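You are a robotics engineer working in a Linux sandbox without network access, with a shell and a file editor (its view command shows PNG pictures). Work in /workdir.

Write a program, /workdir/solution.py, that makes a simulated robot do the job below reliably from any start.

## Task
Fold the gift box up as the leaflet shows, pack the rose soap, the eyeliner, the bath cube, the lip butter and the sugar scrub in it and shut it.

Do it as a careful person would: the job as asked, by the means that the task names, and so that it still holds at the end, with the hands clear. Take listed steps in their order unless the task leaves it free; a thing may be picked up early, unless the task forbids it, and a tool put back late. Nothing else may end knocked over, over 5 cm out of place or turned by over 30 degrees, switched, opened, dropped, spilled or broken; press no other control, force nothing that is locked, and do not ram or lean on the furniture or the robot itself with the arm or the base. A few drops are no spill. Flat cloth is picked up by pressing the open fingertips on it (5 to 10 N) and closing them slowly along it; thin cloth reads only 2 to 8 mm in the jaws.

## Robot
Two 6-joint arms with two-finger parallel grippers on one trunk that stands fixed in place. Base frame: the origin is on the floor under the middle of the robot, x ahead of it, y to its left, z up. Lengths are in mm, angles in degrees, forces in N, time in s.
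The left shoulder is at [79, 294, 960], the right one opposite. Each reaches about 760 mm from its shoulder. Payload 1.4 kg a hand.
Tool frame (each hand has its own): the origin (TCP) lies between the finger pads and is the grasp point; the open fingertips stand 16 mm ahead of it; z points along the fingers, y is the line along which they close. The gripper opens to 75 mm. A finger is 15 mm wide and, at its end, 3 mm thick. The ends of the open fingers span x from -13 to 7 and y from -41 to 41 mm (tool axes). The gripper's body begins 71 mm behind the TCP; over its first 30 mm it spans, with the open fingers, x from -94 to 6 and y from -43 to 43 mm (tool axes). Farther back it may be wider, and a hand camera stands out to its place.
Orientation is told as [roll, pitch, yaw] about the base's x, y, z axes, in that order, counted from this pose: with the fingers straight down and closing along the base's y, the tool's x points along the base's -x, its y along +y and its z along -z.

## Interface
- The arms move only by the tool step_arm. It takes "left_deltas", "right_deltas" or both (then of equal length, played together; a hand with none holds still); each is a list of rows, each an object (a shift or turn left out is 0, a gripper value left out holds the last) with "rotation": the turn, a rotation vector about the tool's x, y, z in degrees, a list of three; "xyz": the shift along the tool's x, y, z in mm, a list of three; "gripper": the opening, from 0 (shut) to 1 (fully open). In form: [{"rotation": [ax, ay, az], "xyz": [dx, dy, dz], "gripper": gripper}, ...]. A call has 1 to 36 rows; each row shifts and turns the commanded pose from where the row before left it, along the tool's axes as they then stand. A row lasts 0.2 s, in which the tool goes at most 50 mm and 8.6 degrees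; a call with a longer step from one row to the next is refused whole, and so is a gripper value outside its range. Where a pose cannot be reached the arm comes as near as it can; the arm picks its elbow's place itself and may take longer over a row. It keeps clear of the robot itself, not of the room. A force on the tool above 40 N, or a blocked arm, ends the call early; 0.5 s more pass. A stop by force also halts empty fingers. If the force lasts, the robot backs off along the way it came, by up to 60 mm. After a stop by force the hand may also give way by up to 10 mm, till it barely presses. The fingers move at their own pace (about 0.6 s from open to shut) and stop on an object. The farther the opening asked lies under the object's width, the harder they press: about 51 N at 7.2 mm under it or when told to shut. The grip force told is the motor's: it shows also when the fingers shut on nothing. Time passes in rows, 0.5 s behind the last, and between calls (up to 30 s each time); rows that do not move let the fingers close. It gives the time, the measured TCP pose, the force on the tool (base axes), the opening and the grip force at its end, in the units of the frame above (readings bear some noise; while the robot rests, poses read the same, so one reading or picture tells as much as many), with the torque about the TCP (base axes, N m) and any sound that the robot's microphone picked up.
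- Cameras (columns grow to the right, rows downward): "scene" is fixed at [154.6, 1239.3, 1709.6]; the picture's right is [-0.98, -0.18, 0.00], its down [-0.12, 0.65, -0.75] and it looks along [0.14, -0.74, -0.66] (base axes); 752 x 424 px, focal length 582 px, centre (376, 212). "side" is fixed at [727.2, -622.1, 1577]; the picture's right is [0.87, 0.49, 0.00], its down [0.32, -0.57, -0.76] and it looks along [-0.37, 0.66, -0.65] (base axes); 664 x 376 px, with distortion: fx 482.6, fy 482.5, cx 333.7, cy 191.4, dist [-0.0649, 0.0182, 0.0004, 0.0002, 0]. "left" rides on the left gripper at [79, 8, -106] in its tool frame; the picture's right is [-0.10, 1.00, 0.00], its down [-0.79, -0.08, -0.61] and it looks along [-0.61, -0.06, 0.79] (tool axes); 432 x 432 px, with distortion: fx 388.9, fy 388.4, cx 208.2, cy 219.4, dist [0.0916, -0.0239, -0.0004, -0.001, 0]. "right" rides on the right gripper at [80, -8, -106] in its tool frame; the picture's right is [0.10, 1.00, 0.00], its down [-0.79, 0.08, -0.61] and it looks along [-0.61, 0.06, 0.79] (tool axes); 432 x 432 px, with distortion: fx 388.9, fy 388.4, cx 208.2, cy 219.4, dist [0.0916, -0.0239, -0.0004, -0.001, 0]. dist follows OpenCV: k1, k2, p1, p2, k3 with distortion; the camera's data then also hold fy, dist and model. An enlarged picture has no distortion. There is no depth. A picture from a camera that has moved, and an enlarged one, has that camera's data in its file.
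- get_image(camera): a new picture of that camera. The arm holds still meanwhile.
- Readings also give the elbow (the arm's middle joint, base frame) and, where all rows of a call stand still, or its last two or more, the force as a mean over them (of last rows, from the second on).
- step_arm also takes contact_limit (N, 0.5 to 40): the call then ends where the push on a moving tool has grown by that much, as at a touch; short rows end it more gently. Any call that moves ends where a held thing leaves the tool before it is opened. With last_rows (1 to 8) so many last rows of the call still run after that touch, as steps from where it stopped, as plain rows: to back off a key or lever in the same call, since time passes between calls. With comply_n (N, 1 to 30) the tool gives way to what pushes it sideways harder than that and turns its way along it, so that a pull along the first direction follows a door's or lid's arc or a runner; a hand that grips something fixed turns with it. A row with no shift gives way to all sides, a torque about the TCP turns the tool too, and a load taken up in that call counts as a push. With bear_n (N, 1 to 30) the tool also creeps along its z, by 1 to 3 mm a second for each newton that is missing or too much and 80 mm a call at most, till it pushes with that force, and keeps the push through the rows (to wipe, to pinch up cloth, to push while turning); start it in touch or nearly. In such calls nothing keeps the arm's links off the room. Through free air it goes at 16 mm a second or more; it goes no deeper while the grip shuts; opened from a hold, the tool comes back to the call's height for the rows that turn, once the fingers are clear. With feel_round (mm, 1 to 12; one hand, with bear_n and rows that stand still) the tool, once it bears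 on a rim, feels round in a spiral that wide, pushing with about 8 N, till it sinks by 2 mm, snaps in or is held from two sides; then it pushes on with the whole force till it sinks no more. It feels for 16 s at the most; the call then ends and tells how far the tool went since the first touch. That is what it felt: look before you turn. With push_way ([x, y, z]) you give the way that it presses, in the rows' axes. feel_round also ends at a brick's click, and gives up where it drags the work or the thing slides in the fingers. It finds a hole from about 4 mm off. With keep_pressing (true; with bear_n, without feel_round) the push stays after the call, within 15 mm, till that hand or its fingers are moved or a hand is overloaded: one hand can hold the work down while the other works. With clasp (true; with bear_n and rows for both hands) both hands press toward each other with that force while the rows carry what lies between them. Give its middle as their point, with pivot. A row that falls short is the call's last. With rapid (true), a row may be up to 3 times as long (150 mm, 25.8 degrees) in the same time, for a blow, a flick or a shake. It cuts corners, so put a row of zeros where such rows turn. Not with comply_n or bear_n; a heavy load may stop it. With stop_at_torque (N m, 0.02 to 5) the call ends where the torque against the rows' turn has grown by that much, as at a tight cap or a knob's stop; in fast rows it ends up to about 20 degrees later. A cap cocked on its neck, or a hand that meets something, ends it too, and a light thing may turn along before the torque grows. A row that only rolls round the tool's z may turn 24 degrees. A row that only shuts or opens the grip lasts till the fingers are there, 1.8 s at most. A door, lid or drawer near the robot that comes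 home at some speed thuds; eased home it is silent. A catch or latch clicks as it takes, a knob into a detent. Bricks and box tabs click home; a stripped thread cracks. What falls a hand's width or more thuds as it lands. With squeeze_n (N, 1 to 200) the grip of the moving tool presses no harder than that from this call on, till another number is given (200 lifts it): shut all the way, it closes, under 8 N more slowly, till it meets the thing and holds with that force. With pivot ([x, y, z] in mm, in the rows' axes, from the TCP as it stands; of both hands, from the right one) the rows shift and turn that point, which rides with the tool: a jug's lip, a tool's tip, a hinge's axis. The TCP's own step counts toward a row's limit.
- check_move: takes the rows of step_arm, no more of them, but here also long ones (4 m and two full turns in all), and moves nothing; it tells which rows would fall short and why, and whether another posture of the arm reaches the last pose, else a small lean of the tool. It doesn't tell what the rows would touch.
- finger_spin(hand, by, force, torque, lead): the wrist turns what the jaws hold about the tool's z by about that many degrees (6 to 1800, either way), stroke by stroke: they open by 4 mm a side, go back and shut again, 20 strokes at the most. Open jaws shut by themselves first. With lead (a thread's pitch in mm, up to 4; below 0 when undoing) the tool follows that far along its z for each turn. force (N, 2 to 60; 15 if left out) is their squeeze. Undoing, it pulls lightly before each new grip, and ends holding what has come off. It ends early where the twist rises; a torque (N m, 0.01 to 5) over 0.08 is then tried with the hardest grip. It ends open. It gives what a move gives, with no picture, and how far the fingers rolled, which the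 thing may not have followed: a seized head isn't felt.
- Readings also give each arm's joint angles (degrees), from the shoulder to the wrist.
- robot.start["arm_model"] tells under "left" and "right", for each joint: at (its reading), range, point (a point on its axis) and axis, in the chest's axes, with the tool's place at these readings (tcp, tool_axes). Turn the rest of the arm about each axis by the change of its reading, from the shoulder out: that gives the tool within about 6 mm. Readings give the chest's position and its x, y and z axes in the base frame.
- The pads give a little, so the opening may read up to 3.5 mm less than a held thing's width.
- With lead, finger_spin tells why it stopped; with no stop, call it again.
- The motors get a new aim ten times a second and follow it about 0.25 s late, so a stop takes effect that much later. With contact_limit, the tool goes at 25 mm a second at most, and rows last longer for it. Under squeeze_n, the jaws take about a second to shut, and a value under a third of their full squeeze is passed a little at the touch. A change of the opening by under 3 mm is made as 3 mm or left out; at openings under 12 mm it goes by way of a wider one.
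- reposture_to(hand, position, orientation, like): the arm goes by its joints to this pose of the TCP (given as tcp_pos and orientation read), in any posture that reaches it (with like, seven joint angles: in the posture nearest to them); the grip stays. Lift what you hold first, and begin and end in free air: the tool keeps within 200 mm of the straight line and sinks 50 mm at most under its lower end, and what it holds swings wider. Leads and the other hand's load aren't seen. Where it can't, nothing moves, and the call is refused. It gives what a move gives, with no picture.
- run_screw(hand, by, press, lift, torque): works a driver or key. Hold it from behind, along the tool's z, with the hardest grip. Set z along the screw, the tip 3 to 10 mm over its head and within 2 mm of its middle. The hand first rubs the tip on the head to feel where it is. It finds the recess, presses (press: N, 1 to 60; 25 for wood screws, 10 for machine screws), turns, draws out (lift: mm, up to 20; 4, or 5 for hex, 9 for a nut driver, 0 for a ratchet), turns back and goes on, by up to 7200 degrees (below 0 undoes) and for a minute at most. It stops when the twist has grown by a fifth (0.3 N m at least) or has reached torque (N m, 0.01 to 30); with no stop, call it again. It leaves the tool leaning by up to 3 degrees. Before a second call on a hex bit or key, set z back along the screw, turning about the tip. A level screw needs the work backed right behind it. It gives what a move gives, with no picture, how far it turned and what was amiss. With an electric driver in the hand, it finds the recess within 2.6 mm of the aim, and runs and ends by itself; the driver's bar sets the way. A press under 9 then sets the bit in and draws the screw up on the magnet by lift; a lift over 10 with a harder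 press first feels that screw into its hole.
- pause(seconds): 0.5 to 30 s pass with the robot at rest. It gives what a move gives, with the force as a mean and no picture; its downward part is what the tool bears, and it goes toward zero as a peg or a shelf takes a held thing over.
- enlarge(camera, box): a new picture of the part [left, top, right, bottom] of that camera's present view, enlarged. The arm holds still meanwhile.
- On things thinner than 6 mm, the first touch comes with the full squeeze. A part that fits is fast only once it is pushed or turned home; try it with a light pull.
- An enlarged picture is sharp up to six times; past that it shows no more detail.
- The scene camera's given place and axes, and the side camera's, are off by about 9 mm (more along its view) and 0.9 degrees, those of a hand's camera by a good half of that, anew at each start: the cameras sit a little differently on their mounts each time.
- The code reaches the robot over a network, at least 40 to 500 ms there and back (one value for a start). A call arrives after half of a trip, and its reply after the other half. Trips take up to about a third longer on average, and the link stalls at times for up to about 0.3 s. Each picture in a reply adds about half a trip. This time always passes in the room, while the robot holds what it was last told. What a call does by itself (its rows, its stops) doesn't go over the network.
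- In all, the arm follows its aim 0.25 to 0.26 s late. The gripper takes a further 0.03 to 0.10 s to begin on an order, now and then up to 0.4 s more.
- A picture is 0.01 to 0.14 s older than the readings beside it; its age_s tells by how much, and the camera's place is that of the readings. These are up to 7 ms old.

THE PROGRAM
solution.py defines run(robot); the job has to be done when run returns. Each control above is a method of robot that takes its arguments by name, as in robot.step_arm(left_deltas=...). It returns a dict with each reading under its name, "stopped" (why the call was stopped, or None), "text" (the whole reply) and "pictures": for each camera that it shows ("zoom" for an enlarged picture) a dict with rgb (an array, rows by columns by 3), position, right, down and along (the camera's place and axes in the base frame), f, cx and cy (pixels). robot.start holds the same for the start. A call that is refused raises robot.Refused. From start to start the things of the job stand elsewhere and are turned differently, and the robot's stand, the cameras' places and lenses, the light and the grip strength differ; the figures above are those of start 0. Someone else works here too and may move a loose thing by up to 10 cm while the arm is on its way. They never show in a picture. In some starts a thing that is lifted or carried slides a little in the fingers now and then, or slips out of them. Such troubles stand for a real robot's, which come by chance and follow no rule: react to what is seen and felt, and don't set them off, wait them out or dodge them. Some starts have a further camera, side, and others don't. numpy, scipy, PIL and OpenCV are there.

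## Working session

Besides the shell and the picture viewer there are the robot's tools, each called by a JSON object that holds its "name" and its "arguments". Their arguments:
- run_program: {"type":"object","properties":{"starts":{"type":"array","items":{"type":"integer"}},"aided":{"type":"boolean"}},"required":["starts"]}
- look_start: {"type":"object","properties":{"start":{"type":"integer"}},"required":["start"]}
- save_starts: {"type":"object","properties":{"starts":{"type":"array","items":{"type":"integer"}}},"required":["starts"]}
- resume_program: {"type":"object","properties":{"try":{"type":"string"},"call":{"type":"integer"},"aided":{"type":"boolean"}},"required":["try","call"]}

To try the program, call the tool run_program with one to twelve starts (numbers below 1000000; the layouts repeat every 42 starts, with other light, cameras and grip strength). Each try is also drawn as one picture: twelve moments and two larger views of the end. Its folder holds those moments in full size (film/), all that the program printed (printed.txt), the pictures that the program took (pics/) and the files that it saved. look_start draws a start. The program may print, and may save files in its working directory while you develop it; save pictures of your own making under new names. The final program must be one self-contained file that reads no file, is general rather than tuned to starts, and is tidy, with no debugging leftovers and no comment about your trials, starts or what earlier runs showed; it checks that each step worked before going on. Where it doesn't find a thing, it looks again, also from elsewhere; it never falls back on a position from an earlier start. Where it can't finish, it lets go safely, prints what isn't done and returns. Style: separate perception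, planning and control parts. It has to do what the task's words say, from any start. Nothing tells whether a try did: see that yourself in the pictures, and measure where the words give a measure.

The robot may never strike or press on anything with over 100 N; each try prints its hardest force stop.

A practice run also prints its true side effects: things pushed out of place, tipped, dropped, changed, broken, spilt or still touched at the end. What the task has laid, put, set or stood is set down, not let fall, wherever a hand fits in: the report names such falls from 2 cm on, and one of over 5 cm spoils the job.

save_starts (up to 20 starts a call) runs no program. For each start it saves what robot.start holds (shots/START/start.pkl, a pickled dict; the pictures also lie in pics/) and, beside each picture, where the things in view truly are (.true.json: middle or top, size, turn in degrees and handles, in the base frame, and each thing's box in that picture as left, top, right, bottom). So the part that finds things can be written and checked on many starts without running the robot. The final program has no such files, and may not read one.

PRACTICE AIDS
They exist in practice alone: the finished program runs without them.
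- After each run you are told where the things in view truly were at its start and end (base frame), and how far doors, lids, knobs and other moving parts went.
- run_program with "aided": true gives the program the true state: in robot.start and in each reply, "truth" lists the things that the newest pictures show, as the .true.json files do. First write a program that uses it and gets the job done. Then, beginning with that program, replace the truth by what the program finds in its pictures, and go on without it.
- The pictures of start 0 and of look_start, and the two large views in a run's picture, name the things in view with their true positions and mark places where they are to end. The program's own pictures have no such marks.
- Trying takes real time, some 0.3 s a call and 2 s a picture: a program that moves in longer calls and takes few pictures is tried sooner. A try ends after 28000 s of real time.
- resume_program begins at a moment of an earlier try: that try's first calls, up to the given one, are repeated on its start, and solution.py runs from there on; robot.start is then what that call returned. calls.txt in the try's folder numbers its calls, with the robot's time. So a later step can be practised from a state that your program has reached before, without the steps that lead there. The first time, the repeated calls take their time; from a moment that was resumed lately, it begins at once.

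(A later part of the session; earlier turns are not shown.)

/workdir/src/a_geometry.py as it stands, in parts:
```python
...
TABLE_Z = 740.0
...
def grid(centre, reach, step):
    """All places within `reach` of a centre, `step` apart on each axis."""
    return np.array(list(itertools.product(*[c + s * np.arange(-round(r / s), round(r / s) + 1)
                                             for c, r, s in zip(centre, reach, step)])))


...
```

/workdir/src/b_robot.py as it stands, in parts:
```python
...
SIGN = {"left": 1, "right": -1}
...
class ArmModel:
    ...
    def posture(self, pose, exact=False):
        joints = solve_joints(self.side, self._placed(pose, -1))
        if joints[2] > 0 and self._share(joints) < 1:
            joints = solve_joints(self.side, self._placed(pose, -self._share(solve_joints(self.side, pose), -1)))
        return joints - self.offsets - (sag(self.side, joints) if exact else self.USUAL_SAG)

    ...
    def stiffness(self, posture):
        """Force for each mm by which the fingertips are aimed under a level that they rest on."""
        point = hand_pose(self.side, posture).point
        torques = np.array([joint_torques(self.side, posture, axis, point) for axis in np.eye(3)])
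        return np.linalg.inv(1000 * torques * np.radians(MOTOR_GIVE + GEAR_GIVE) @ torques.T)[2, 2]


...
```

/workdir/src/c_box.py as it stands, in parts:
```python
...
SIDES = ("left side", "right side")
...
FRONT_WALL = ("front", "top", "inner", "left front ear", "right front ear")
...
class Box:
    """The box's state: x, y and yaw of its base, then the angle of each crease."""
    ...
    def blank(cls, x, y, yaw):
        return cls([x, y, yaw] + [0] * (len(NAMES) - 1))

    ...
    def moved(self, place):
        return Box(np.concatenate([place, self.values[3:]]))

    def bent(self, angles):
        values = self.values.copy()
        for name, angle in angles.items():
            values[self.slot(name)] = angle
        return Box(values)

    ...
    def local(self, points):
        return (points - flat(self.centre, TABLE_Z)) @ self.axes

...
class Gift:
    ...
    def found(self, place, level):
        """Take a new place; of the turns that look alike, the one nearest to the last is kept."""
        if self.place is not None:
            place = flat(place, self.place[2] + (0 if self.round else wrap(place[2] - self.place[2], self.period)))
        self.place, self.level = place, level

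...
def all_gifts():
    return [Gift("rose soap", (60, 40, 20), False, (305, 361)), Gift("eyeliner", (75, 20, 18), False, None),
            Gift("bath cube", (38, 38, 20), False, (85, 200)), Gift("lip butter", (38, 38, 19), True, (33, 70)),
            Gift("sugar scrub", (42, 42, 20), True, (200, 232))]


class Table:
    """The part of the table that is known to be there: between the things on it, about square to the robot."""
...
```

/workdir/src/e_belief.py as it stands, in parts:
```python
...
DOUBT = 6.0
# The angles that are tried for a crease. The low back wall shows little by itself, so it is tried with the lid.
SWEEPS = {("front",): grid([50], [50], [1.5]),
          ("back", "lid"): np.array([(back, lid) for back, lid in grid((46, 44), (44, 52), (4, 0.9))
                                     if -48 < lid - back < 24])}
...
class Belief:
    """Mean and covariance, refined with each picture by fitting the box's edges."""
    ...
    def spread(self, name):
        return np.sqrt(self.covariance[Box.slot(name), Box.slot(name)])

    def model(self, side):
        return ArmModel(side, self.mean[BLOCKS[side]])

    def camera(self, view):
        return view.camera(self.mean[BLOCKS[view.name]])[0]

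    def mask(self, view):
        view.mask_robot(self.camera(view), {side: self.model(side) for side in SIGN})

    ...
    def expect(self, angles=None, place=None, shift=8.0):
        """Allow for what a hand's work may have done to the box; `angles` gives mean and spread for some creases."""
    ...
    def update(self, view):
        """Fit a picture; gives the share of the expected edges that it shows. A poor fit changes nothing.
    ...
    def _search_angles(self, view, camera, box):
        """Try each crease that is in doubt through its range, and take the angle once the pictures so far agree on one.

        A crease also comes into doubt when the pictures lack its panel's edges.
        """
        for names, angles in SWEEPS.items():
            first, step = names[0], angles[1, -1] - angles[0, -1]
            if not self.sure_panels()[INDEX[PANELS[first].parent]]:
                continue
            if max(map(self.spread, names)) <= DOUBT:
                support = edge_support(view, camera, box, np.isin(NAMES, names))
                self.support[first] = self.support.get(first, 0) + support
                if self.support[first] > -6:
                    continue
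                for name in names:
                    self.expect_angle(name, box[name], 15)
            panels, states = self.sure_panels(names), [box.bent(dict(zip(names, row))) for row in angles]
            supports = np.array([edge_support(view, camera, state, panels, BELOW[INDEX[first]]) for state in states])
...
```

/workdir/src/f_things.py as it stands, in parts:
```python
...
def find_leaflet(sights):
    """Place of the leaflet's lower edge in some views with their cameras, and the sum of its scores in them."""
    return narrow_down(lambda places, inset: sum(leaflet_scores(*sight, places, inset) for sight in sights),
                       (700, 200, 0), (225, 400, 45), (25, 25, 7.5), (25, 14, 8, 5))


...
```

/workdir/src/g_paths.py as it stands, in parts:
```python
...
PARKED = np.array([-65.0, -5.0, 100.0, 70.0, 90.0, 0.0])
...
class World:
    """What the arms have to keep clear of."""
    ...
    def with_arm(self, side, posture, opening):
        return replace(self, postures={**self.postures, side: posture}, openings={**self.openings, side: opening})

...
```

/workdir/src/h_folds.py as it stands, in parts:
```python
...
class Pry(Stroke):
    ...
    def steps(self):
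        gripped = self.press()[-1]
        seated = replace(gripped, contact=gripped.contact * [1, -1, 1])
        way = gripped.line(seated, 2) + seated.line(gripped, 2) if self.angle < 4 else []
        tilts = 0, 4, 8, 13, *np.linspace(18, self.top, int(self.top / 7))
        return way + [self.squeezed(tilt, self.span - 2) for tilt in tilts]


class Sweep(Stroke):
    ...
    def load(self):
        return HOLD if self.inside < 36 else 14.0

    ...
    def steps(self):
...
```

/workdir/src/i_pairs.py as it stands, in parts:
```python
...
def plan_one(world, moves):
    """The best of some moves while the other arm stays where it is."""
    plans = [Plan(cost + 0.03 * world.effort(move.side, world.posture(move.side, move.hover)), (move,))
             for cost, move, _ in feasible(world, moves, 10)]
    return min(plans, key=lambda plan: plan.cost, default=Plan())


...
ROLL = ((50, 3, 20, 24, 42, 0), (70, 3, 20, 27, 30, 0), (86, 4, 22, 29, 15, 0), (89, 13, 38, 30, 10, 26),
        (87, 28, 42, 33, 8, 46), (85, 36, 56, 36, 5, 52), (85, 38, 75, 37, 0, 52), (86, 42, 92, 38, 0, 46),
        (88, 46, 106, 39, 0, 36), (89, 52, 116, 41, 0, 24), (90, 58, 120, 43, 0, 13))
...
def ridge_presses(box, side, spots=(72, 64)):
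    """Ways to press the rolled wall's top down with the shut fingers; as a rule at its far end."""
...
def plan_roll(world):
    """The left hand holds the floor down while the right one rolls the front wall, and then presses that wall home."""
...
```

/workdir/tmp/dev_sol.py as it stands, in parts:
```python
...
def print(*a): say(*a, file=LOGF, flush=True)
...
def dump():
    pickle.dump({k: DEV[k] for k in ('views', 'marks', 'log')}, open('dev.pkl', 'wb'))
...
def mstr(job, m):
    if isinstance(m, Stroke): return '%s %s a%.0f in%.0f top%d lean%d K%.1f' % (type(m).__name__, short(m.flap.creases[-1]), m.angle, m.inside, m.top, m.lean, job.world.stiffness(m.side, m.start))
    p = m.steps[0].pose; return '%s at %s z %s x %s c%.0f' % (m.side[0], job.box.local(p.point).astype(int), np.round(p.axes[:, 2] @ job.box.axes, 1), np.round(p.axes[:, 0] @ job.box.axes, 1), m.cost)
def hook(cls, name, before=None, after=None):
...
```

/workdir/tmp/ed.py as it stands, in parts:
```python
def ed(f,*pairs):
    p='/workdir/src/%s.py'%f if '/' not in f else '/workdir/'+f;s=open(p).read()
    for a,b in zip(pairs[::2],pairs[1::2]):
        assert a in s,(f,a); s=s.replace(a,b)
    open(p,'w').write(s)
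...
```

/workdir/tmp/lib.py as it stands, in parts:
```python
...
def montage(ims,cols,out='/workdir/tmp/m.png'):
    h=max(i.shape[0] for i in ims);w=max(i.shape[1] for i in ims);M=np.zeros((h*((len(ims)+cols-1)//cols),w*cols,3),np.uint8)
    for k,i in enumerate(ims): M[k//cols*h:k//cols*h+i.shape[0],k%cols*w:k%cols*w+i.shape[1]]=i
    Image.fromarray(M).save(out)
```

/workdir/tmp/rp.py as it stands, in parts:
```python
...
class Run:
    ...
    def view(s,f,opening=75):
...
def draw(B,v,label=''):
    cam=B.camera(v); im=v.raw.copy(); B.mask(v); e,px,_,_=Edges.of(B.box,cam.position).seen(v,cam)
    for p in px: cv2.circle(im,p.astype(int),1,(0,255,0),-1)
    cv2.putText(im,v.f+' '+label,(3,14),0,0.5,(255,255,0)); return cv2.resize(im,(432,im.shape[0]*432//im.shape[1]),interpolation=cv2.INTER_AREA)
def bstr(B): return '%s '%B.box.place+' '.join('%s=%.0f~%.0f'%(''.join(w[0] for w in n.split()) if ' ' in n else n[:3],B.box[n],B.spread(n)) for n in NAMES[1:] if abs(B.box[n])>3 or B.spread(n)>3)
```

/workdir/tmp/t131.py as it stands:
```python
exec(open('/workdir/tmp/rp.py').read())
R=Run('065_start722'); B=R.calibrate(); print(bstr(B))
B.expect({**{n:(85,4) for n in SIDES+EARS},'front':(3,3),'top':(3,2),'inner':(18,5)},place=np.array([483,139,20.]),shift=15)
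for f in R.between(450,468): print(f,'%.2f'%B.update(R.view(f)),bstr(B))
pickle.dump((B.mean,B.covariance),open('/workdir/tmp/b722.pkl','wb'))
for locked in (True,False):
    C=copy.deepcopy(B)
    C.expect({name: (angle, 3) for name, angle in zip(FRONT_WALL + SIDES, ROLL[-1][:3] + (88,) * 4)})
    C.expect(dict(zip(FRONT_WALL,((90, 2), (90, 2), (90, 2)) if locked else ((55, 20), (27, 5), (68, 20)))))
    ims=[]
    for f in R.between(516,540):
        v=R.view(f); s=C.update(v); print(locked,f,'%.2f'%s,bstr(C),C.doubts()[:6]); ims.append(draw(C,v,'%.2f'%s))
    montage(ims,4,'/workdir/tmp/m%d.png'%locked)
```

View /workdir/tmp/m0.png

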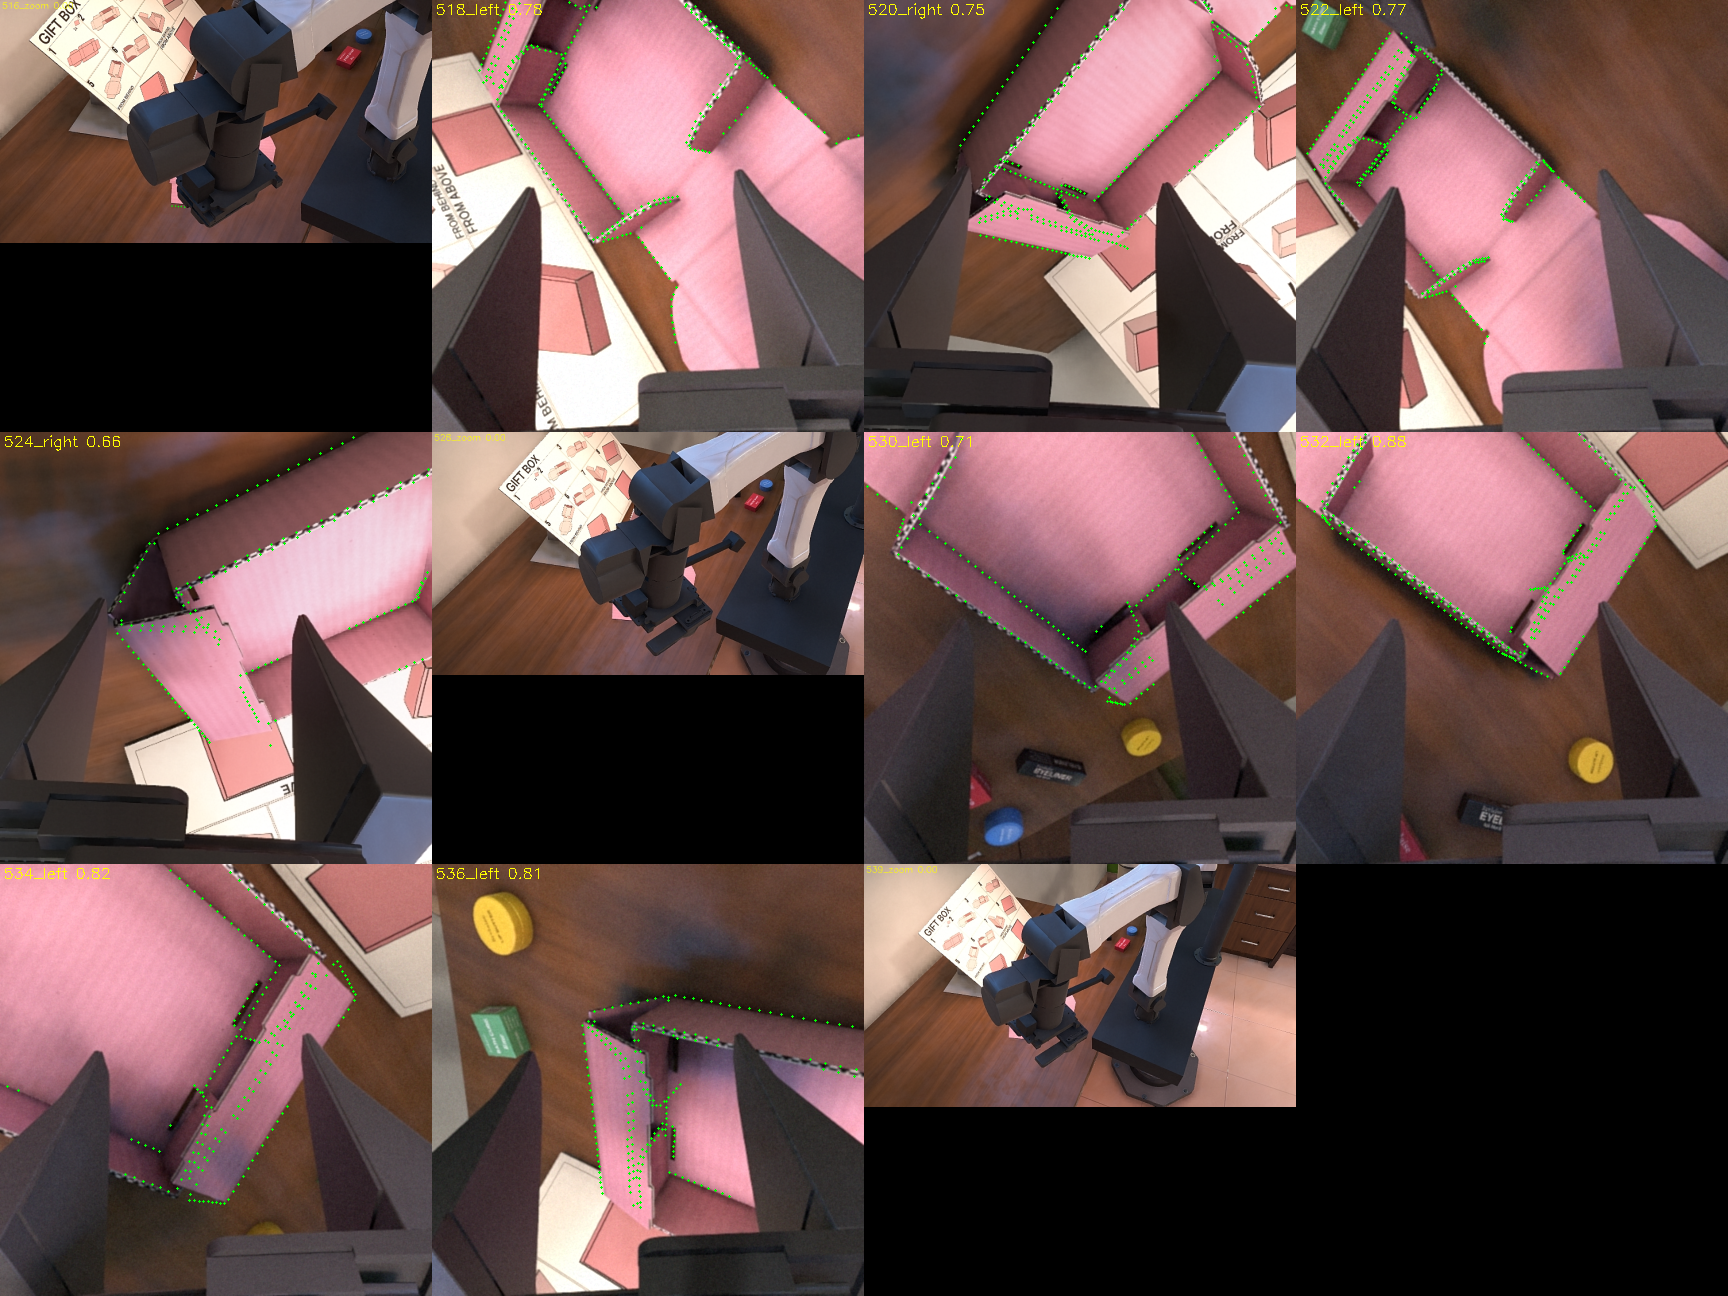

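```bash
cd /workdir; cat > tmp/t132.py <<'E'
import glob,re,sys
for r in sys.argv[1:]:
    for d in sorted(glob.glob(f'runs/{r}_*')):
        try: L=open(d+'/log.txt').read().split('\n')
        except: continue
        a=[i for i,l in enumerate(L) if l.startswith('MARK fold_ears')]; b=[i for i,l in enumerate(L) if l.startswith('MARK roll_front')]
        if not a: continue
        S=L[a[0]:b[0]+1 if b else None]
        s=''
        for l in S:
            if ' lock ' in l: s+='L'
            if 'SOUND' in l: s+='c'*l.count('click')
            if 'TROUBLE' in l: s+='T'
            if l.startswith('PLAN') and '|' in l: s+=' R:'
        print(d[5:],s,S[-1].split()[6] if b else 'NOT DONE')
E
python3 tmp/t132.py 05 06 2>/dev/null; python3 tmp/t132.py 055 056 057 058 059 060 061 062 063 | awk '{printf "%s | ", $0} NR%3==0{print ""}'
```

```text
057_start60  R:LLcc 396,131,1 | 057_start62  R:LLLcc 386,129,1 | 057_start63  R:LLcc 395,130,10 | 
057_start64  R:LLLcc 411,120,1 | 057_start66  R:LLcc 415,128,10 | 057_start67  R:LLcc 397,131,2 | 
057_start69  R:LLLcc 397,142,4 | 057_start70  R:LLLcc 399,117,-5 | 057_start71  R:LLLcc 428,174,19 | 
057_start72  R:LLcc 400,128,0 | 057_start73  R:LLcc 431,133,0 | 057_start74  R:LLLcc 412,137,0 | 
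058_start102  R:LLLcc 418,134,0 | 058_start108  R:LLLcc 391,128,3 | 058_start111  R:LLLcc 380,131,3 | 
058_start116  R:LLccL 394,139,0 | 058_start121  R:LLLcc 418,173,0 | 058_start76  R:LLLcc 457,86,-9 | 
058_start78  R:LLLcc 429,134,-9 | 058_start80  R:LLLcc 477,126,0 | 058_start81  R:LLLcc 417,179,10 | 
058_start82  R:LLLcc 435,127,0 | 058_start83  R:LLLcc 417,171,0 | 058_start85  R:LLLcc 503,124,20 | 
061_start515  R:LLLcc 389,221,1 | 061_start516  R:LLLcc 391,179,21 | 061_start518  R:LLLcc 428,136,-7 | 
061_start520  R:LLLcc 414,135,0 | 061_start521  R:LLLcc 396,87,20 | 061_start524  R:LLLcc 393,130,0 | 
061_start527  R:LLLcc 495,125,0 | 061_start528  R:LLLcc 418,178,2 | 061_start530  R:LLccL 437,230,11 | 
061_start531  R:LLccL 392,139,4 | 061_start535  R:LLLcc 405,134,0 | 062_start547  R:LLccL 481,130,1 | 
062_start554  R:LLLcc 424,146,20 | 062_start556  R:LLLcc 410,218,1 | 062_start557  R:LLLcc 381,178,2 | 
062_start569  R:LLccL 469,93,-19 | 062_start572  R: R:LLccL 382,93,3 | 062_start577  R:LLLcc 402,131,1 | 
062_start581  R:LLLcc 402,184,10 | 062_start583  R:LLLcc 424,181,1 | 062_start584  R:LLLcc 468,82,0 | 
062_start585  R:LLLcc 436,219,11 | 062_start589  R:LLLcc 469,169,-1 | 063_start630  R:LLccL 384,217,2 | 
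063_start632  R:LLLcc 404,106,1 | 063_start633  R:LLccL 407,178,1 | 063_start636  R:LLLcc 389,135,2 | 
063_start643  R:LLLcc 395,219,-1 | 063_start645  R:LLLcc 397,173,0 | 063_start651  R:LLccL 392,132,12 | 
063_start652  R:LLLcc 391,174,11 | 063_start655  R:LLLcc 396,176,8 | 063_start659  R:LLLcc 407,176,20 | 
063_start663  R:LLLcc 419,172,-2 | 063_start664  R:LLLcc 440,183,12 | 
```

```bash
cd /workdir && python3 - <<'E'
import sys; sys.path.insert(0,'tmp')
from ed import ed
ed('src/e_belief.py','''# The angles that are tried for a crease. The low back wall shows little by itself, so it is tried with the lid.
SWEEPS = {("front",): grid([50], [50], [1.5]),
''','''# The angles that are tried for a crease. A low wall shows little by itself, so it is tried with what hangs on it.
SWEEPS = {("front", "inner"): grid((48, 60), (48, 60), (2.4, 2.5)),
''','if max(map(self.spread, names)) <= DOUBT:','if self.spread(first) <= DOUBT:')
E
time python3 tmp/t131.py | cut -c1-170
cat > tmp/t133.py <<'E'
exec(open('/workdir/tmp/rp.py').read())
R=Run('065_start722'); B=Belief(); B.mean,B.covariance=pickle.load(open('/workdir/tmp/b722.pkl','rb'))
vs=[R.view(f) for f in ('000_scene','041_scene','044_right','046_left')]
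for v in vs: B.mask(v)
vs[0].postures=R.q0; B.mask(vs[0])
leaf,s=find_leaflet([(v,B.camera(v)) for v in vs]); print(leaf,s)
gifts=all_gifts()
for g,p in zip(gifts,[(267,-46,-95),(350,-86,-57),(546,-101,-149),(448,-103,0),(264,-140,0)]): g.found(np.array(p,float),TABLE_Z)
W=World(B.box,leaf,gifts,{k:B.model(k) for k in SIGN},{k:PARKED for k in SIGN},{k:75 for k in SIGN},{k:0 for k in SIGN},Table(Box.blank(396,254,41),leaf,gifts))
pickle.dump((leaf,),open('/workdir/tmp/l722.pkl','wb'))
def ms(m): p=m.steps[0].pose; return '%s at %s z %s x %s c%.0f'%(m.side[0],W.box.local(p.point).astype(int),np.round(p.axes[:,2]@W.box.axes,2),np.round(p.axes[:,0]@W.box.axes,2),m.cost)
P=plan_roll(W); print(P.cost,[ms(m) for m in P.moves])
roll=P.moves[1]; pinch=roll.steps[-2]
for dy in (0,-5,5):
  for dx in (0,-4,4):
    box=W.box.bent(dict(zip(FRONT_WALL+SIDES,ROLL[-1][:3]+(88,)*4))).moved(W.box.place+[dx,dy,0])
    w=replace(W,box=box).with_arm('right',W.posture('right',pinch),10).with_arm('left',W.posture('left',P.moves[0].hover),0)
    pr=plan_one(w,ridge_presses(box,'left')); print(dx,dy,pr.cost,[ms(m) for m in pr.moves],[w.stiffness('left',m.steps[0]) for m in pr.moves])
C=copy.deepcopy(B); C.expect({name: (angle, 3) for name, angle in zip(FRONT_WALL + SIDES, ROLL[-1][:3] + (88,) * 4)})
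v=R.view('490_left',0); print(C.update(v),bstr(C)); montage([draw(C,v)],1)
E
python3 tmp/t133.py
```

```text
[395.8 254.2  40.6] 
450_zoom 0.00 [483. 139.  20.] inn=18~5 rs=85~4 ls=85~4 rfe=85~4 lfe=85~4 rbe=85~4 lbe=85~4
452_left 0.73 [476.9 138.2  20.5] top=3~2 inn=19~4 rs=82~1 ls=85~1 rfe=83~2 lfe=87~2 rbe=85~4 lbe=85~1
454_left 0.71 [482.3 137.7  20.3] fro=3~2 top=3~2 inn=19~4 rs=81~1 ls=85~1 rfe=83~1 lfe=87~2 rbe=79~1 lbe=84~1
465_zoom 0.00 [482.3 137.7  20.3] fro=3~2 top=3~2 inn=19~4 rs=81~1 ls=85~1 rfe=83~1 lfe=87~2 rbe=79~1 lbe=84~1
468_right 0.65 [480.6 134.4  19.8] top=3~2 inn=20~3 rs=81~1 ls=84~0 rfe=83~1 lfe=88~1 rbe=79~1 lbe=84~1 rw=0~15
True 516_zoom 0.00 [480.6 134.4  19.8] fro=90~2 top=90~2 inn=90~2 rs=88~3 ls=88~3 rfe=88~3 lfe=88~3 rbe=79~1 lbe=84~1 rw=0~15 [11.3 11.3  4.   2.   2.   2. ]
True 518_left 0.58 [480.6 134.4  19.8] fro=90~2 top=90~2 inn=90~2 rs=88~3 ls=88~3 rfe=88~3 lfe=88~3 rbe=79~1 lbe=84~1 rw=0~15 [11.3 11.3  4.   2.   2.   2. ]
True 520_right 0.68 [474.2 146.3  19.2] fro=90~2 top=90~2 inn=90~2 rs=88~1 ls=85~1 rfe=88~3 lfe=88~3 rbe=79~15 lbe=84~1 rw=0~15 [1.4 1.8 0.4 1.5 2.  2. ]
True 522_left 0.48 [474.2 146.3  19.2] fro=90~2 top=90~2 inn=90~2 rs=88~1 ls=85~1 rfe=88~3 lfe=88~3 rbe=79~15 lbe=84~1 rw=0~15 [1.4 1.8 0.4 1.5 2.  2. ]
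True 524_right 0.49 [474.2 146.3  19.2] fro=90~2 top=90~2 inn=90~2 rs=88~1 ls=85~1 rfe=88~3 lfe=88~3 rbe=79~15 lbe=84~1 rw=0~15 [1.4 1.8 0.4 1.5 2.  2. ]
True 528_zoom 0.00 [474.2 146.3  19.2] fro=90~2 top=90~2 inn=90~2 rs=88~1 ls=85~1 rfe=88~3 lfe=88~3 rbe=79~15 lbe=84~1 rw=0~15 [1.4 1.8 0.4 1.5 2.  2. ]
True 530_left 0.58 [474.2 146.3  19.2] fro=90~2 top=90~2 inn=90~2 rs=88~1 ls=85~1 rfe=88~3 lfe=88~3 rbe=79~15 lbe=84~1 rw=0~15 [1.4 1.8 0.4 1.5 2.  2. ]
True 532_left 0.64 [474.4 146.2  19.1] fro=90~1 top=90~2 inn=90~2 rs=88~1 ls=86~0 rfe=88~3 lfe=88~3 rbe=79~15 lbe=84~1 rw=0~15 [0.8 1.4 0.2 1.3 2.  2. ]
True 534_left 0.61 [474.6 145.9  19.1] fro=90~1 top=90~2 inn=90~2 rs=88~1 ls=86~0 rfe=88~3 lfe=88~3 rbe=79~15 lbe=84~1 rw=0~15 [0.7 1.3 0.2 1.3 2.  2. ]
True 536_left 0.55 [474.6 145.9  19.1] fro=90~1 top=90~2 inn=90~2 rs=88~1 ls=86~0 rfe=88~3 lfe=88~3 rbe=79~15 lbe=84~1 rw=0~15 [0.7 1.3 0.2 1.3 2.  2. ]
True 539_zoom 0.00 [474.6 145.9  19.1] fro=90~1 top=90~2 inn=90~2 rs=88~1 ls=86~0 rfe=88~3 lfe=88~3 rbe=79~15 lbe=84~1 rw=0~15 [0.7 1.3 0.2 1.3 2.  2. ]
False 516_zoom 0.00 [480.6 134.4  19.8] fro=55~20 top=27~5 inn=68~20 rs=88~3 ls=88~3 rfe=88~3 lfe=88~3 rbe=79~1 lbe=84~1 rw=0~15 [11.3 11.3  4.  20.   5.  20. ]
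False 518_left 0.78 [481.3 126.5  19.2] fro=55~20 top=27~5 inn=68~20 rs=88~1 ls=85~0 rfe=89~1 lfe=88~3 rbe=78~0 lbe=84~1 rw=4~3 [ 0.8  0.9  0.2 20.   5.  20. ]
False 520_right 0.84 [481.3 127.1  19.2] fro=55~6 top=27~5 inn=83~6 rs=88~1 ls=85~0 rfe=89~1 lfe=88~3 rbe=78~0 lbe=84~1 rw=4~3 [0.6 0.6 0.1 6.2 5.  6.2]
False 522_left 0.80 [480.7 126.6  19.2] fro=56~6 top=27~5 inn=84~6 rs=88~0 ls=85~0 rfe=89~1 lfe=90~2 rbe=78~0 lbe=84~0 rw=3~2 [0.5 0.5 0.1 6.2 5.  6.2]
False 524_right 0.73 [480.7 126.6  19.2] fro=55~6 top=27~5 inn=86~6 rs=88~0 ls=85~0 rfe=89~1 lfe=90~2 rbe=78~0 lbe=84~0 rw=3~2 [0.5 0.5 0.1 6.2 5.  6.2]
False 528_zoom 0.00 [480.7 126.6  19.2] fro=55~6 top=27~5 inn=86~6 rs=88~0 ls=85~0 rfe=89~1 lfe=90~2 rbe=78~0 lbe=84~0 rw=3~2 [0.5 0.5 0.1 6.2 5.  6.2]
False 530_left 0.75 [481.2 127.3  19.2] fro=55~6 top=27~5 inn=85~6 rs=88~0 ls=85~0 rfe=89~15 lfe=90~1 rbe=78~0 lbe=84~0 rw=3~2 [0.4 0.4 0.1 6.2 5.  6.2]
False 532_left 0.94 [481.2 127.2  19.2] fro=55~6 top=27~5 inn=85~6 rs=88~0 ls=85~0 rfe=89~15 lfe=90~1 rbe=78~0 lbe=84~0 rw=3~2 [0.4 0.4 0.1 6.2 5.  6.2]
False 534_left 0.79 [481.2 127.3  19.2] fro=55~6 top=27~5 inn=83~6 rs=88~0 ls=85~0 rfe=89~15 lfe=90~1 rbe=78~0 lbe=84~0 rw=3~2 [0.3 0.4 0.1 6.2 5.  6.2]
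False 536_left 0.80 [481.3 127.3  19.2] fro=55~6 top=27~5 inn=83~6 rs=88~0 ls=85~0 rfe=89~15 lfe=90~1 rbe=78~0 lbe=84~0 rw=3~2 [0.3 0.3 0.1 6.2 5.  6.2]
False 539_zoom 0.00 [481.3 127.3  19.2] fro=55~6 top=27~5 inn=83~6 rs=88~0 ls=85~0 rfe=89~15 lfe=90~1 rbe=78~0 lbe=84~0 rw=3~2 [0.3 0.3 0.1 6.2 5.  6.2]
[615.6 168.8  11.2] 0.6087660547345877
35.90293443431227 ['l at [-25  47   3] z [ 0.  0. -1.] x [-1.  -0.2  0. ] c6', 'r at [ -43 -205   13] z [ 0.5  0.6 -0.6] x [-0.9  0.3 -0.3] c20']
0 0 12.283160793978123 ['l at [ 63 -79  60] z [-0.1 -0.2 -1. ] x [-0.2 -0.9  0.2] c10'] [np.float64(0.8262435399043171)]
-4 0 11.322809010219554 ['l at [ 68 -78  60] z [-0.1 -0.2 -1. ] x [-0.2 -0.9  0.2] c10'] [np.float64(0.8131956011538524)]
4 0 11.378801207510776 ['l at [ 67 -81  60] z [-0.1 -0.2 -1. ] x [-0.2 -0.9  0.2] c10'] [np.float64(0.8080421659808507)]
0 -5 13.533054724734647 ['l at [ 62 -84  60] z [-0.1 -0.2 -1. ] x [-0.2 -0.9  0.2] c10'] [np.float64(0.8206302112291474)]
-4 -5 11.593661159275591 ['l at [ 66 -83  60] z [-0.1 -0.2 -1. ] x [-0.2 -0.9  0.2] c10'] [np.float64(0.8076123220372554)]
4 -5 12.089726780604288 ['l at [ 66 -86  60] z [-0.1 -0.2 -1. ] x [-0.2 -0.9  0.2] c10'] [np.float64(0.802285254990686)]
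0 5 11.166467221834093 ['l at [ 65 -75  60] z [-0.1 -0.2 -1. ] x [-0.2 -0.9  0.2] c10'] [np.float64(0.8316201592619095)]
-4 5 11.27213796094488 ['l at [ 69 -73  60] z [-0.1 -0.2 -1. ] x [-0.2 -0.9  0.2] c10'] [np.float64(0.8185190695566735)]
4 5 11.319540438129724 ['l at [ 69 -76  60] z [-0.1 -0.2 -1. ] x [-0.2 -0.9  0.2] c10'] [np.float64(0.8135217186103599)]
0.2549029607843137 [480.6 134.4  19.8] fro=90~3 top=58~3 inn=120~3 rs=88~3 ls=88~3 rfe=88~3 lfe=88~3 rbe=79~1 lbe=84~1 rw=0~15
real	0m36.527s
user	0m38.469s
sys	0m0.200s
```

```bash
cd /workdir; ls; ls src dev2; diff -r src tmp/src_run064; wc -l src/*.py solution.py
```

```text
dev
dev2
pics
runs
shots
solution.py
src
start0
tmp
dev2:
all.py
common.py
harness.py
mk.py
r1.py
r2.py
x1.py
x10.py
x11.py
x2.py
x3.py
x4.py
x5.py
x6.py
x7.py
x8.py
x9.py
y1.py

src:
a_geometry.py
b_robot.py
c_box.py
d_views.py
e_belief.py
f_things.py
g_paths.py
h_folds.py
i_pairs.py
j_lid.py
k_hands.py
m_job.py
diff -r src/e_belief.py tmp/src_run064/e_belief.py
18,19c18,19
< # The angles that are tried for a crease. A low wall shows little by itself, so it is tried with what hangs on it.
< SWEEPS = {("front", "inner"): grid((48, 60), (48, 60), (2.4, 2.5)),
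---
> # The angles that are tried for a crease. The low back wall shows little by itself, so it is tried with the lid.
> SWEEPS = {("front",): grid([50], [50], [1.5]),
213c213
<             if self.spread(first) <= DOUBT:
---
>             if max(map(self.spread, names)) <= DOUBT:
   199 src/a_geometry.py
   190 src/b_robot.py
   245 src/c_box.py
   228 src/d_views.py
   251 src/e_belief.py
    98 src/f_things.py
   194 src/g_paths.py
   225 src/h_folds.py
   187 src/i_pairs.py
   464 src/j_lid.py
   176 src/k_hands.py
   561 src/m_job.py
  3018 solution.py
  6036 total
```

```bash
cd /workdir; cat src/e_belief.py
```

```text
# ======================================================================================
# Perception: one estimate of the box and of the errors of arms and cameras
# ======================================================================================

MOUNT_SPREAD, MOUNT_PLAY = [2.5, 3.5, 5.5, 0.4, 0.4, 0.4], [0.15, 0.15, 0.15, 0.02, 0.02, 0.02]
ARM_SPREAD = [10.0, 5.0, 2.5, 0.45, 0.7, 0.6, 0.8, 0.8, 2.6, 1.3, 2.8] + MOUNT_SPREAD
ARM_PLAY = np.array([0.1, 0.1, 0.1, 0.01, 0.01, 0.1, 0.04, 0.04, 0.1, 0.1, 0.06] + MOUNT_PLAY)
FIXED_SPREAD = [6.0, 6.0, 10.0, 0.7, 0.7, 0.7]
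FIXED_PLAY = np.array([0.3, 0.3, 0.5, 0.02, 0.02, 0.02])
BOX_VALUES = 2 + len(NAMES)
_ENDS = np.cumsum([0, BOX_VALUES] + 2 * [len(ARM_SPREAD)] + 2 * [len(FIXED_SPREAD)])
BLOCKS = {name: slice(*_ENDS[i:i + 2]) for i, name in enumerate(("box", "left", "right", "scene", "side"))}
EDGE_STEP = 0.3
GOOD_FIT = 0.6
DOUBT = 6.0
# The angles that are tried for a crease. A low wall shows little by itself, so it is tried with what hangs on it.
SWEEPS = {("front", "inner"): grid((48, 60), (48, 60), (2.4, 2.5)),
          ("back", "lid"): np.array([(back, lid) for back, lid in grid((46, 44), (44, 52), (4, 0.9))
                                     if -48 < lid - back < 24])}
SWEEPS.update({(name,): np.arange(-14 if "ear" in name else 0, 126, 2.0)[:, None]
               for name in NAMES[1:] if name not in ("front", "top", "back", "lid")})


class Belief:
    """Mean and covariance, refined with each picture by fitting the box's edges."""

    def __init__(self):
        spread = [200, 200, 40] + [0.2] * (BOX_VALUES - 3) + 2 * ARM_SPREAD + 2 * FIXED_SPREAD
        self.mean, self.covariance = np.zeros(len(spread)), np.diag(np.square(spread))
        self.evidence, self.support = {}, {}

    @property
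    def box(self):
        return Box(self.mean[:BOX_VALUES])

    def spread(self, name):
        return np.sqrt(self.covariance[Box.slot(name), Box.slot(name)])

    def model(self, side):
        return ArmModel(side, self.mean[BLOCKS[side]])

    def camera(self, view):
        return view.camera(self.mean[BLOCKS[view.name]])[0]

    def mask(self, view):
        view.mask_robot(self.camera(view), {side: self.model(side) for side in SIGN})

    def loosen(self, slots, spreads):
        self.covariance[slots, slots] += np.square(spreads)

    def expect_angle(self, name, angle, spread):
        slot = Box.slot(name)
        self.mean[slot] = angle
        self.covariance[slot], self.covariance[:, slot] = 0, 0
        self.loosen(slot, spread)
        self.evidence[name], self.support[name] = 0, 0

    def expect(self, angles=None, place=None, shift=8.0):
        """Allow for what a hand's work may have done to the box; `angles` gives mean and spread for some creases."""
        self.mean[:3] = self.box.place if place is None else place
        self.loosen([0, 1, 2], [shift, shift, 0.35 * shift])
        self.evidence, self.support = {}, {}
        self.loosen(np.arange(3, BOX_VALUES), np.where(self.mean[3:BOX_VALUES] > 8, 0.7, 0.3))
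        for name, (angle, spread) in (angles or {}).items():
            self.expect_angle(name, angle, spread)

    def drop_doubts(self):
        """Take the creases that no picture has shown to be as they were."""
        for name in NAMES[1:]:
            if self.spread(name) > 2.5:
                self.expect_angle(name, self.box[name], 2.5)

    def find_blank(self, view):
        """Search the whole table for the flat blank; tells how well it was found."""
        self.mask(view)
        camera = self.camera(view)
        points, outward = outline_of(Box.blank(0, 0, 0), UP * 1e5, None, 3)
        place, score = narrow_down(lambda places, inset: card_scores(view, camera, points, inset * outward, places),
                                   (430, 200, 0), (240, 360, 180), (30, 30, 9), (22, 12, 6))
        self.mean[:3] = place
        return score

    def update(self, view):
        """Fit a picture; gives the share of the expected edges that it shows. A poor fit changes nothing.

        The box is first searched for, as far as the doubt about it goes.
        """
        self.mask(view)
        block, play = BLOCKS[view.name], ARM_PLAY if view.name in SIGN else FIXED_PLAY
        size, known = len(self.mean), copy.deepcopy(self)
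        state = np.concatenate([self.mean, 0 * play])
        state[:3] = self._search_place(view)
        share = 0.0
        for radius in (12, 8, 5, None, 5, 3.5, 3, 3):
            camera, twists = view.camera(state[block] + state[size:])
            box = Box(state[:BOX_VALUES])
            if radius is None:
                state[:BOX_VALUES] = known._search_angles(view, camera, box).values
                continue
            prior = np.concatenate([known.mean, 0 * play])
            weights = linalg.block_diag(np.linalg.inv(known.covariance), np.diag(play**-2))
            edges, pixels, normals, gradients = Edges.of(box, camera.position, known.sure_panels()).seen(view, camera)
            if len(pixels) < 15:
                return 0.0
            offsets, found = self._nearest_steps(view, edges, pixels, normals, radius)
            slopes = np.zeros((len(offsets), len(state)))
            slopes[:, :BOX_VALUES] = twist_slopes(edges.points, gradients, box_twists(box))
            slopes[:, 3:BOX_VALUES] *= BELOW[1:, edges.panel].T
            slopes[:, block] = slopes[:, size:] = -twist_slopes(edges.points, gradients, twists)
            blur = np.where(edges.cut, 0.55 - 0.3 * edges.shade, 0.9)
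            noise = np.hypot(max(radius / 5, 0.6), np.linalg.norm(gradients, axis=1) * blur)
            tips = self._fingertip_terms(view, camera, twists, state)
            step = np.zeros_like(state)
            for _ in range(5):
                misfit = (offsets - slopes @ step) / noise
                trust = found / (1 + (misfit / 1.5)**2)**2 / noise**2 / 5
                information = weights + slopes.T @ (slopes * trust[:, None]) + tips[0]
                step = np.linalg.solve(information, slopes.T @ (trust * offsets) + tips[1] + weights @ (prior - state))
            state += step
            if radius <= 5:
                share = np.mean(found & (np.abs(misfit) < 2.5)) + 1e-6
        if share > GOOD_FIT:
            self.evidence, self.support = known.evidence, known.support
            self.mean, self.covariance = state[:size], np.linalg.inv(information)[:size, :size]
        return share

    def promise(self, view):
        """How much a view would tell: the gain in information, and more if it shows panels that are in doubt."""
        block, box = BLOCKS[view.name], self.box
        camera, twists = view.camera(self.mean[block])
        self.mask(view)
        edges, _, _, gradients = Edges.of(box, camera.position).seen(view, camera)
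        moving = twist_slopes(edges.points, gradients, box_twists(box))
        moving[:, 3:] *= BELOW[1:, edges.panel].T
        slopes = np.hstack([moving, -twist_slopes(edges.points, gradients, twists)]) / 2
        slots = np.r_[BLOCKS["box"], block]
        play = np.diag(np.r_[np.zeros(BOX_VALUES), ARM_PLAY if view.name in SIGN else FIXED_PLAY]**2)
        covariance = self.covariance[np.ix_(slots, slots)]
        gain = np.linalg.slogdet(np.eye(len(slots)) + slopes.T @ slopes @ (covariance + play))[1]
        gain -= np.linalg.slogdet(np.eye(len(slots)) + slopes.T @ slopes @ play)[1]
        telling = (np.abs(moving[:, 3:]) > 0.25)[edges.cut].sum(0)
        return gain / 2 + 2 * np.tanh(telling / 20)[self.doubts()[3:] > 2].sum()

    def doubts(self):
        """The spread of the box's values, as far as it doesn't come from the errors of arms and cameras."""
        return np.sqrt(np.diag(np.linalg.inv(np.linalg.inv(self.covariance)[:BOX_VALUES, :BOX_VALUES])))

    def sure_panels(self, given=()):
        doubtful = np.array([False] + [self.spread(name) > DOUBT and name not in given for name in NAMES[1:]])
        return ~BELOW[doubtful].any(0)

    @staticmethod
    def _nearest_steps(view, edges, pixels, normals, radius):
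        shifts = np.arange(-radius - 1, radius + 1.1, 0.5)
        contrast = view.contrast(edges, pixels, normals, shifts[None])
        best = np.clip((contrast * np.exp(-0.5 * (shifts / radius)**2)).argmax(1), 1, len(shifts) - 2)
        before, peak, after = (contrast[np.arange(len(best)), best + k] for k in (-1, 0, 1))
        fine = np.clip(0.5 * (before - after) / np.minimum(before - 2 * peak + after, -1e-6), -1, 1)
        return shifts[best] + 0.5 * fine + 0.2, peak > EDGE_STEP

    def _fingertip_terms(self, view, camera, twists, state):
        """What the fingertips in a hand's own picture tell about its camera's mount."""
        information, pull = np.zeros((len(state), len(state))), np.zeros(len(state))
        if view.name in SIGN and view.openings[view.name] > JAWS - 3:
            block = BLOCKS[view.name]
            pose = ArmModel(view.name, state[block] + state[len(self.mean):]).pose(view.postures[view.name])
            for jaw in (-1, 1):
                tip = pose.at((FINGERTIP + Y * view.openings[view.name] / 2) * [1, jaw, 1])
                pixel = camera.project(tip)
                found = view.fingertip(pixel)
                if found is not None:
                    slopes = np.zeros((2, len(state)))
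                    gradients = (camera.project(tip + np.eye(3)) - pixel).T
                    slopes[:, block.stop - 6:block.stop] = -twist_slopes(tip, gradients, twists[-6:])
                    trust = 0.2 / (1 + np.sum((found - pixel)**2) / 100)
                    information += trust * slopes.T @ slopes
                    pull += trust * slopes.T @ (found - pixel)
        return information, pull

    def _search_place(self, view):
        camera, twists = view.camera(self.mean[BLOCKS[view.name]])
        box = self.box
        edges, _, _, gradients = Edges.of(box, camera.position, self.sure_panels()).seen(view, camera)
        if np.sum(edges.kind == OUTLINE) < 15:
            return box.place
        slopes = np.zeros((len(gradients), len(self.mean)))
        slopes[:, :3] = twist_slopes(edges.points, gradients, box_twists(box)[:3])
        slopes[:, BLOCKS[view.name]] = -twist_slopes(edges.points, gradients, twists)
        doubt = np.sqrt(((slopes @ self.covariance) * slopes).sum(1)) / np.linalg.norm(gradients, axis=1)
        reach = min(2.5 * np.percentile(doubt, 80), 130)
        points, outward = outline_of(box, camera.position, self.sure_panels(), 2)
        place = box.place
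        while reach > 3:
            step = max(reach / 6, 2)
            places = grid(place, (reach, reach, min(reach / 3.5, 25)), (step, step, step / 2.5))
            scores = card_scores(view, camera, points, (0.5 * step + 1.5) * outward, places)
            place = places[(scores * (1 - 0.1 * np.linalg.norm((places - place)[:, :2], axis=1) / reach)).argmax()]
            reach = 1.5 * step if step > 2 else 0
        unmoved, moved = (edge_support(view, camera, state, self.sure_panels()) for state in (box, box.moved(place)))
        return box.place if unmoved > max(moved, 0) else place

    def _search_angles(self, view, camera, box):
        """Try each crease that is in doubt through its range, and take the angle once the pictures so far agree on one.

        A crease also comes into doubt when the pictures lack its panel's edges.
        """
        for names, angles in SWEEPS.items():
            first, step = names[0], angles[1, -1] - angles[0, -1]
            if not self.sure_panels()[INDEX[PANELS[first].parent]]:
                continue
            if self.spread(first) <= DOUBT:
                support = edge_support(view, camera, box, np.isin(NAMES, names))
                self.support[first] = self.support.get(first, 0) + support
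                if self.support[first] > -6:
                    continue
                for name in names:
                    self.expect_angle(name, box[name], 15)
            panels, states = self.sure_panels(names), [box.bent(dict(zip(names, row))) for row in angles]
            supports = np.array([edge_support(view, camera, state, panels, BELOW[INDEX[first]]) for state in states])
            self.evidence[first] = self.evidence.get(first, 0) + supports
            whole, own = self.evidence[first].T
            surprise = sum(((column - box[name]) / self.spread(name))**2 for name, column in zip(names, angles.T))
            scores = whole - np.minimum(surprise, 5)
            likely = scores > scores.max() - 4
            if own[scores.argmax()] > 4 and np.ptp(angles[likely], axis=0).max() < 10.5 * step:
                found = dict(zip(names, np.average(angles, 0, np.exp(scores - scores.max()) * likely)))
                for name, angle in found.items():
                    self.expect_angle(name, angle, 2.5 * step)
                box = box.bent(found)
        return box


def outline_of(box, eye, panels, stride):
    """Points on the box's outline against the room, and the directions out of it, in the box's own axes."""
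    edges = Edges.of(box, eye, panels)
    edges = edges.only(np.flatnonzero(edges.kind == OUTLINE)[::stride])
    return box.local(edges.points) + UP * TABLE_Z, edges.away @ box.axes


def card_scores(view, camera, points, outward, places):
    return outline_scores(view, camera, view.pinkness.clip(0.2, 0.5), points - outward, points + outward, places, 0.25)


def edge_support(view, camera, box, panels, part=None):
    """How many more of the edges of some panels a picture shows than it lacks."""
    edges, pixels, normals, gradients = Edges.of(box, camera.position, panels).seen(view, camera)
    shifts = np.outer(0.7 + 1.2 * np.linalg.norm(gradients, axis=1), np.linspace(-1, 1, 5))
    shown = np.clip(view.contrast(edges, pixels, normals, shifts).max(1) / (2 * EDGE_STEP), 0, 1) - 0.55
    return shown.sum() if part is None else (shown.sum(), shown[part[edges.panel]].sum())
```

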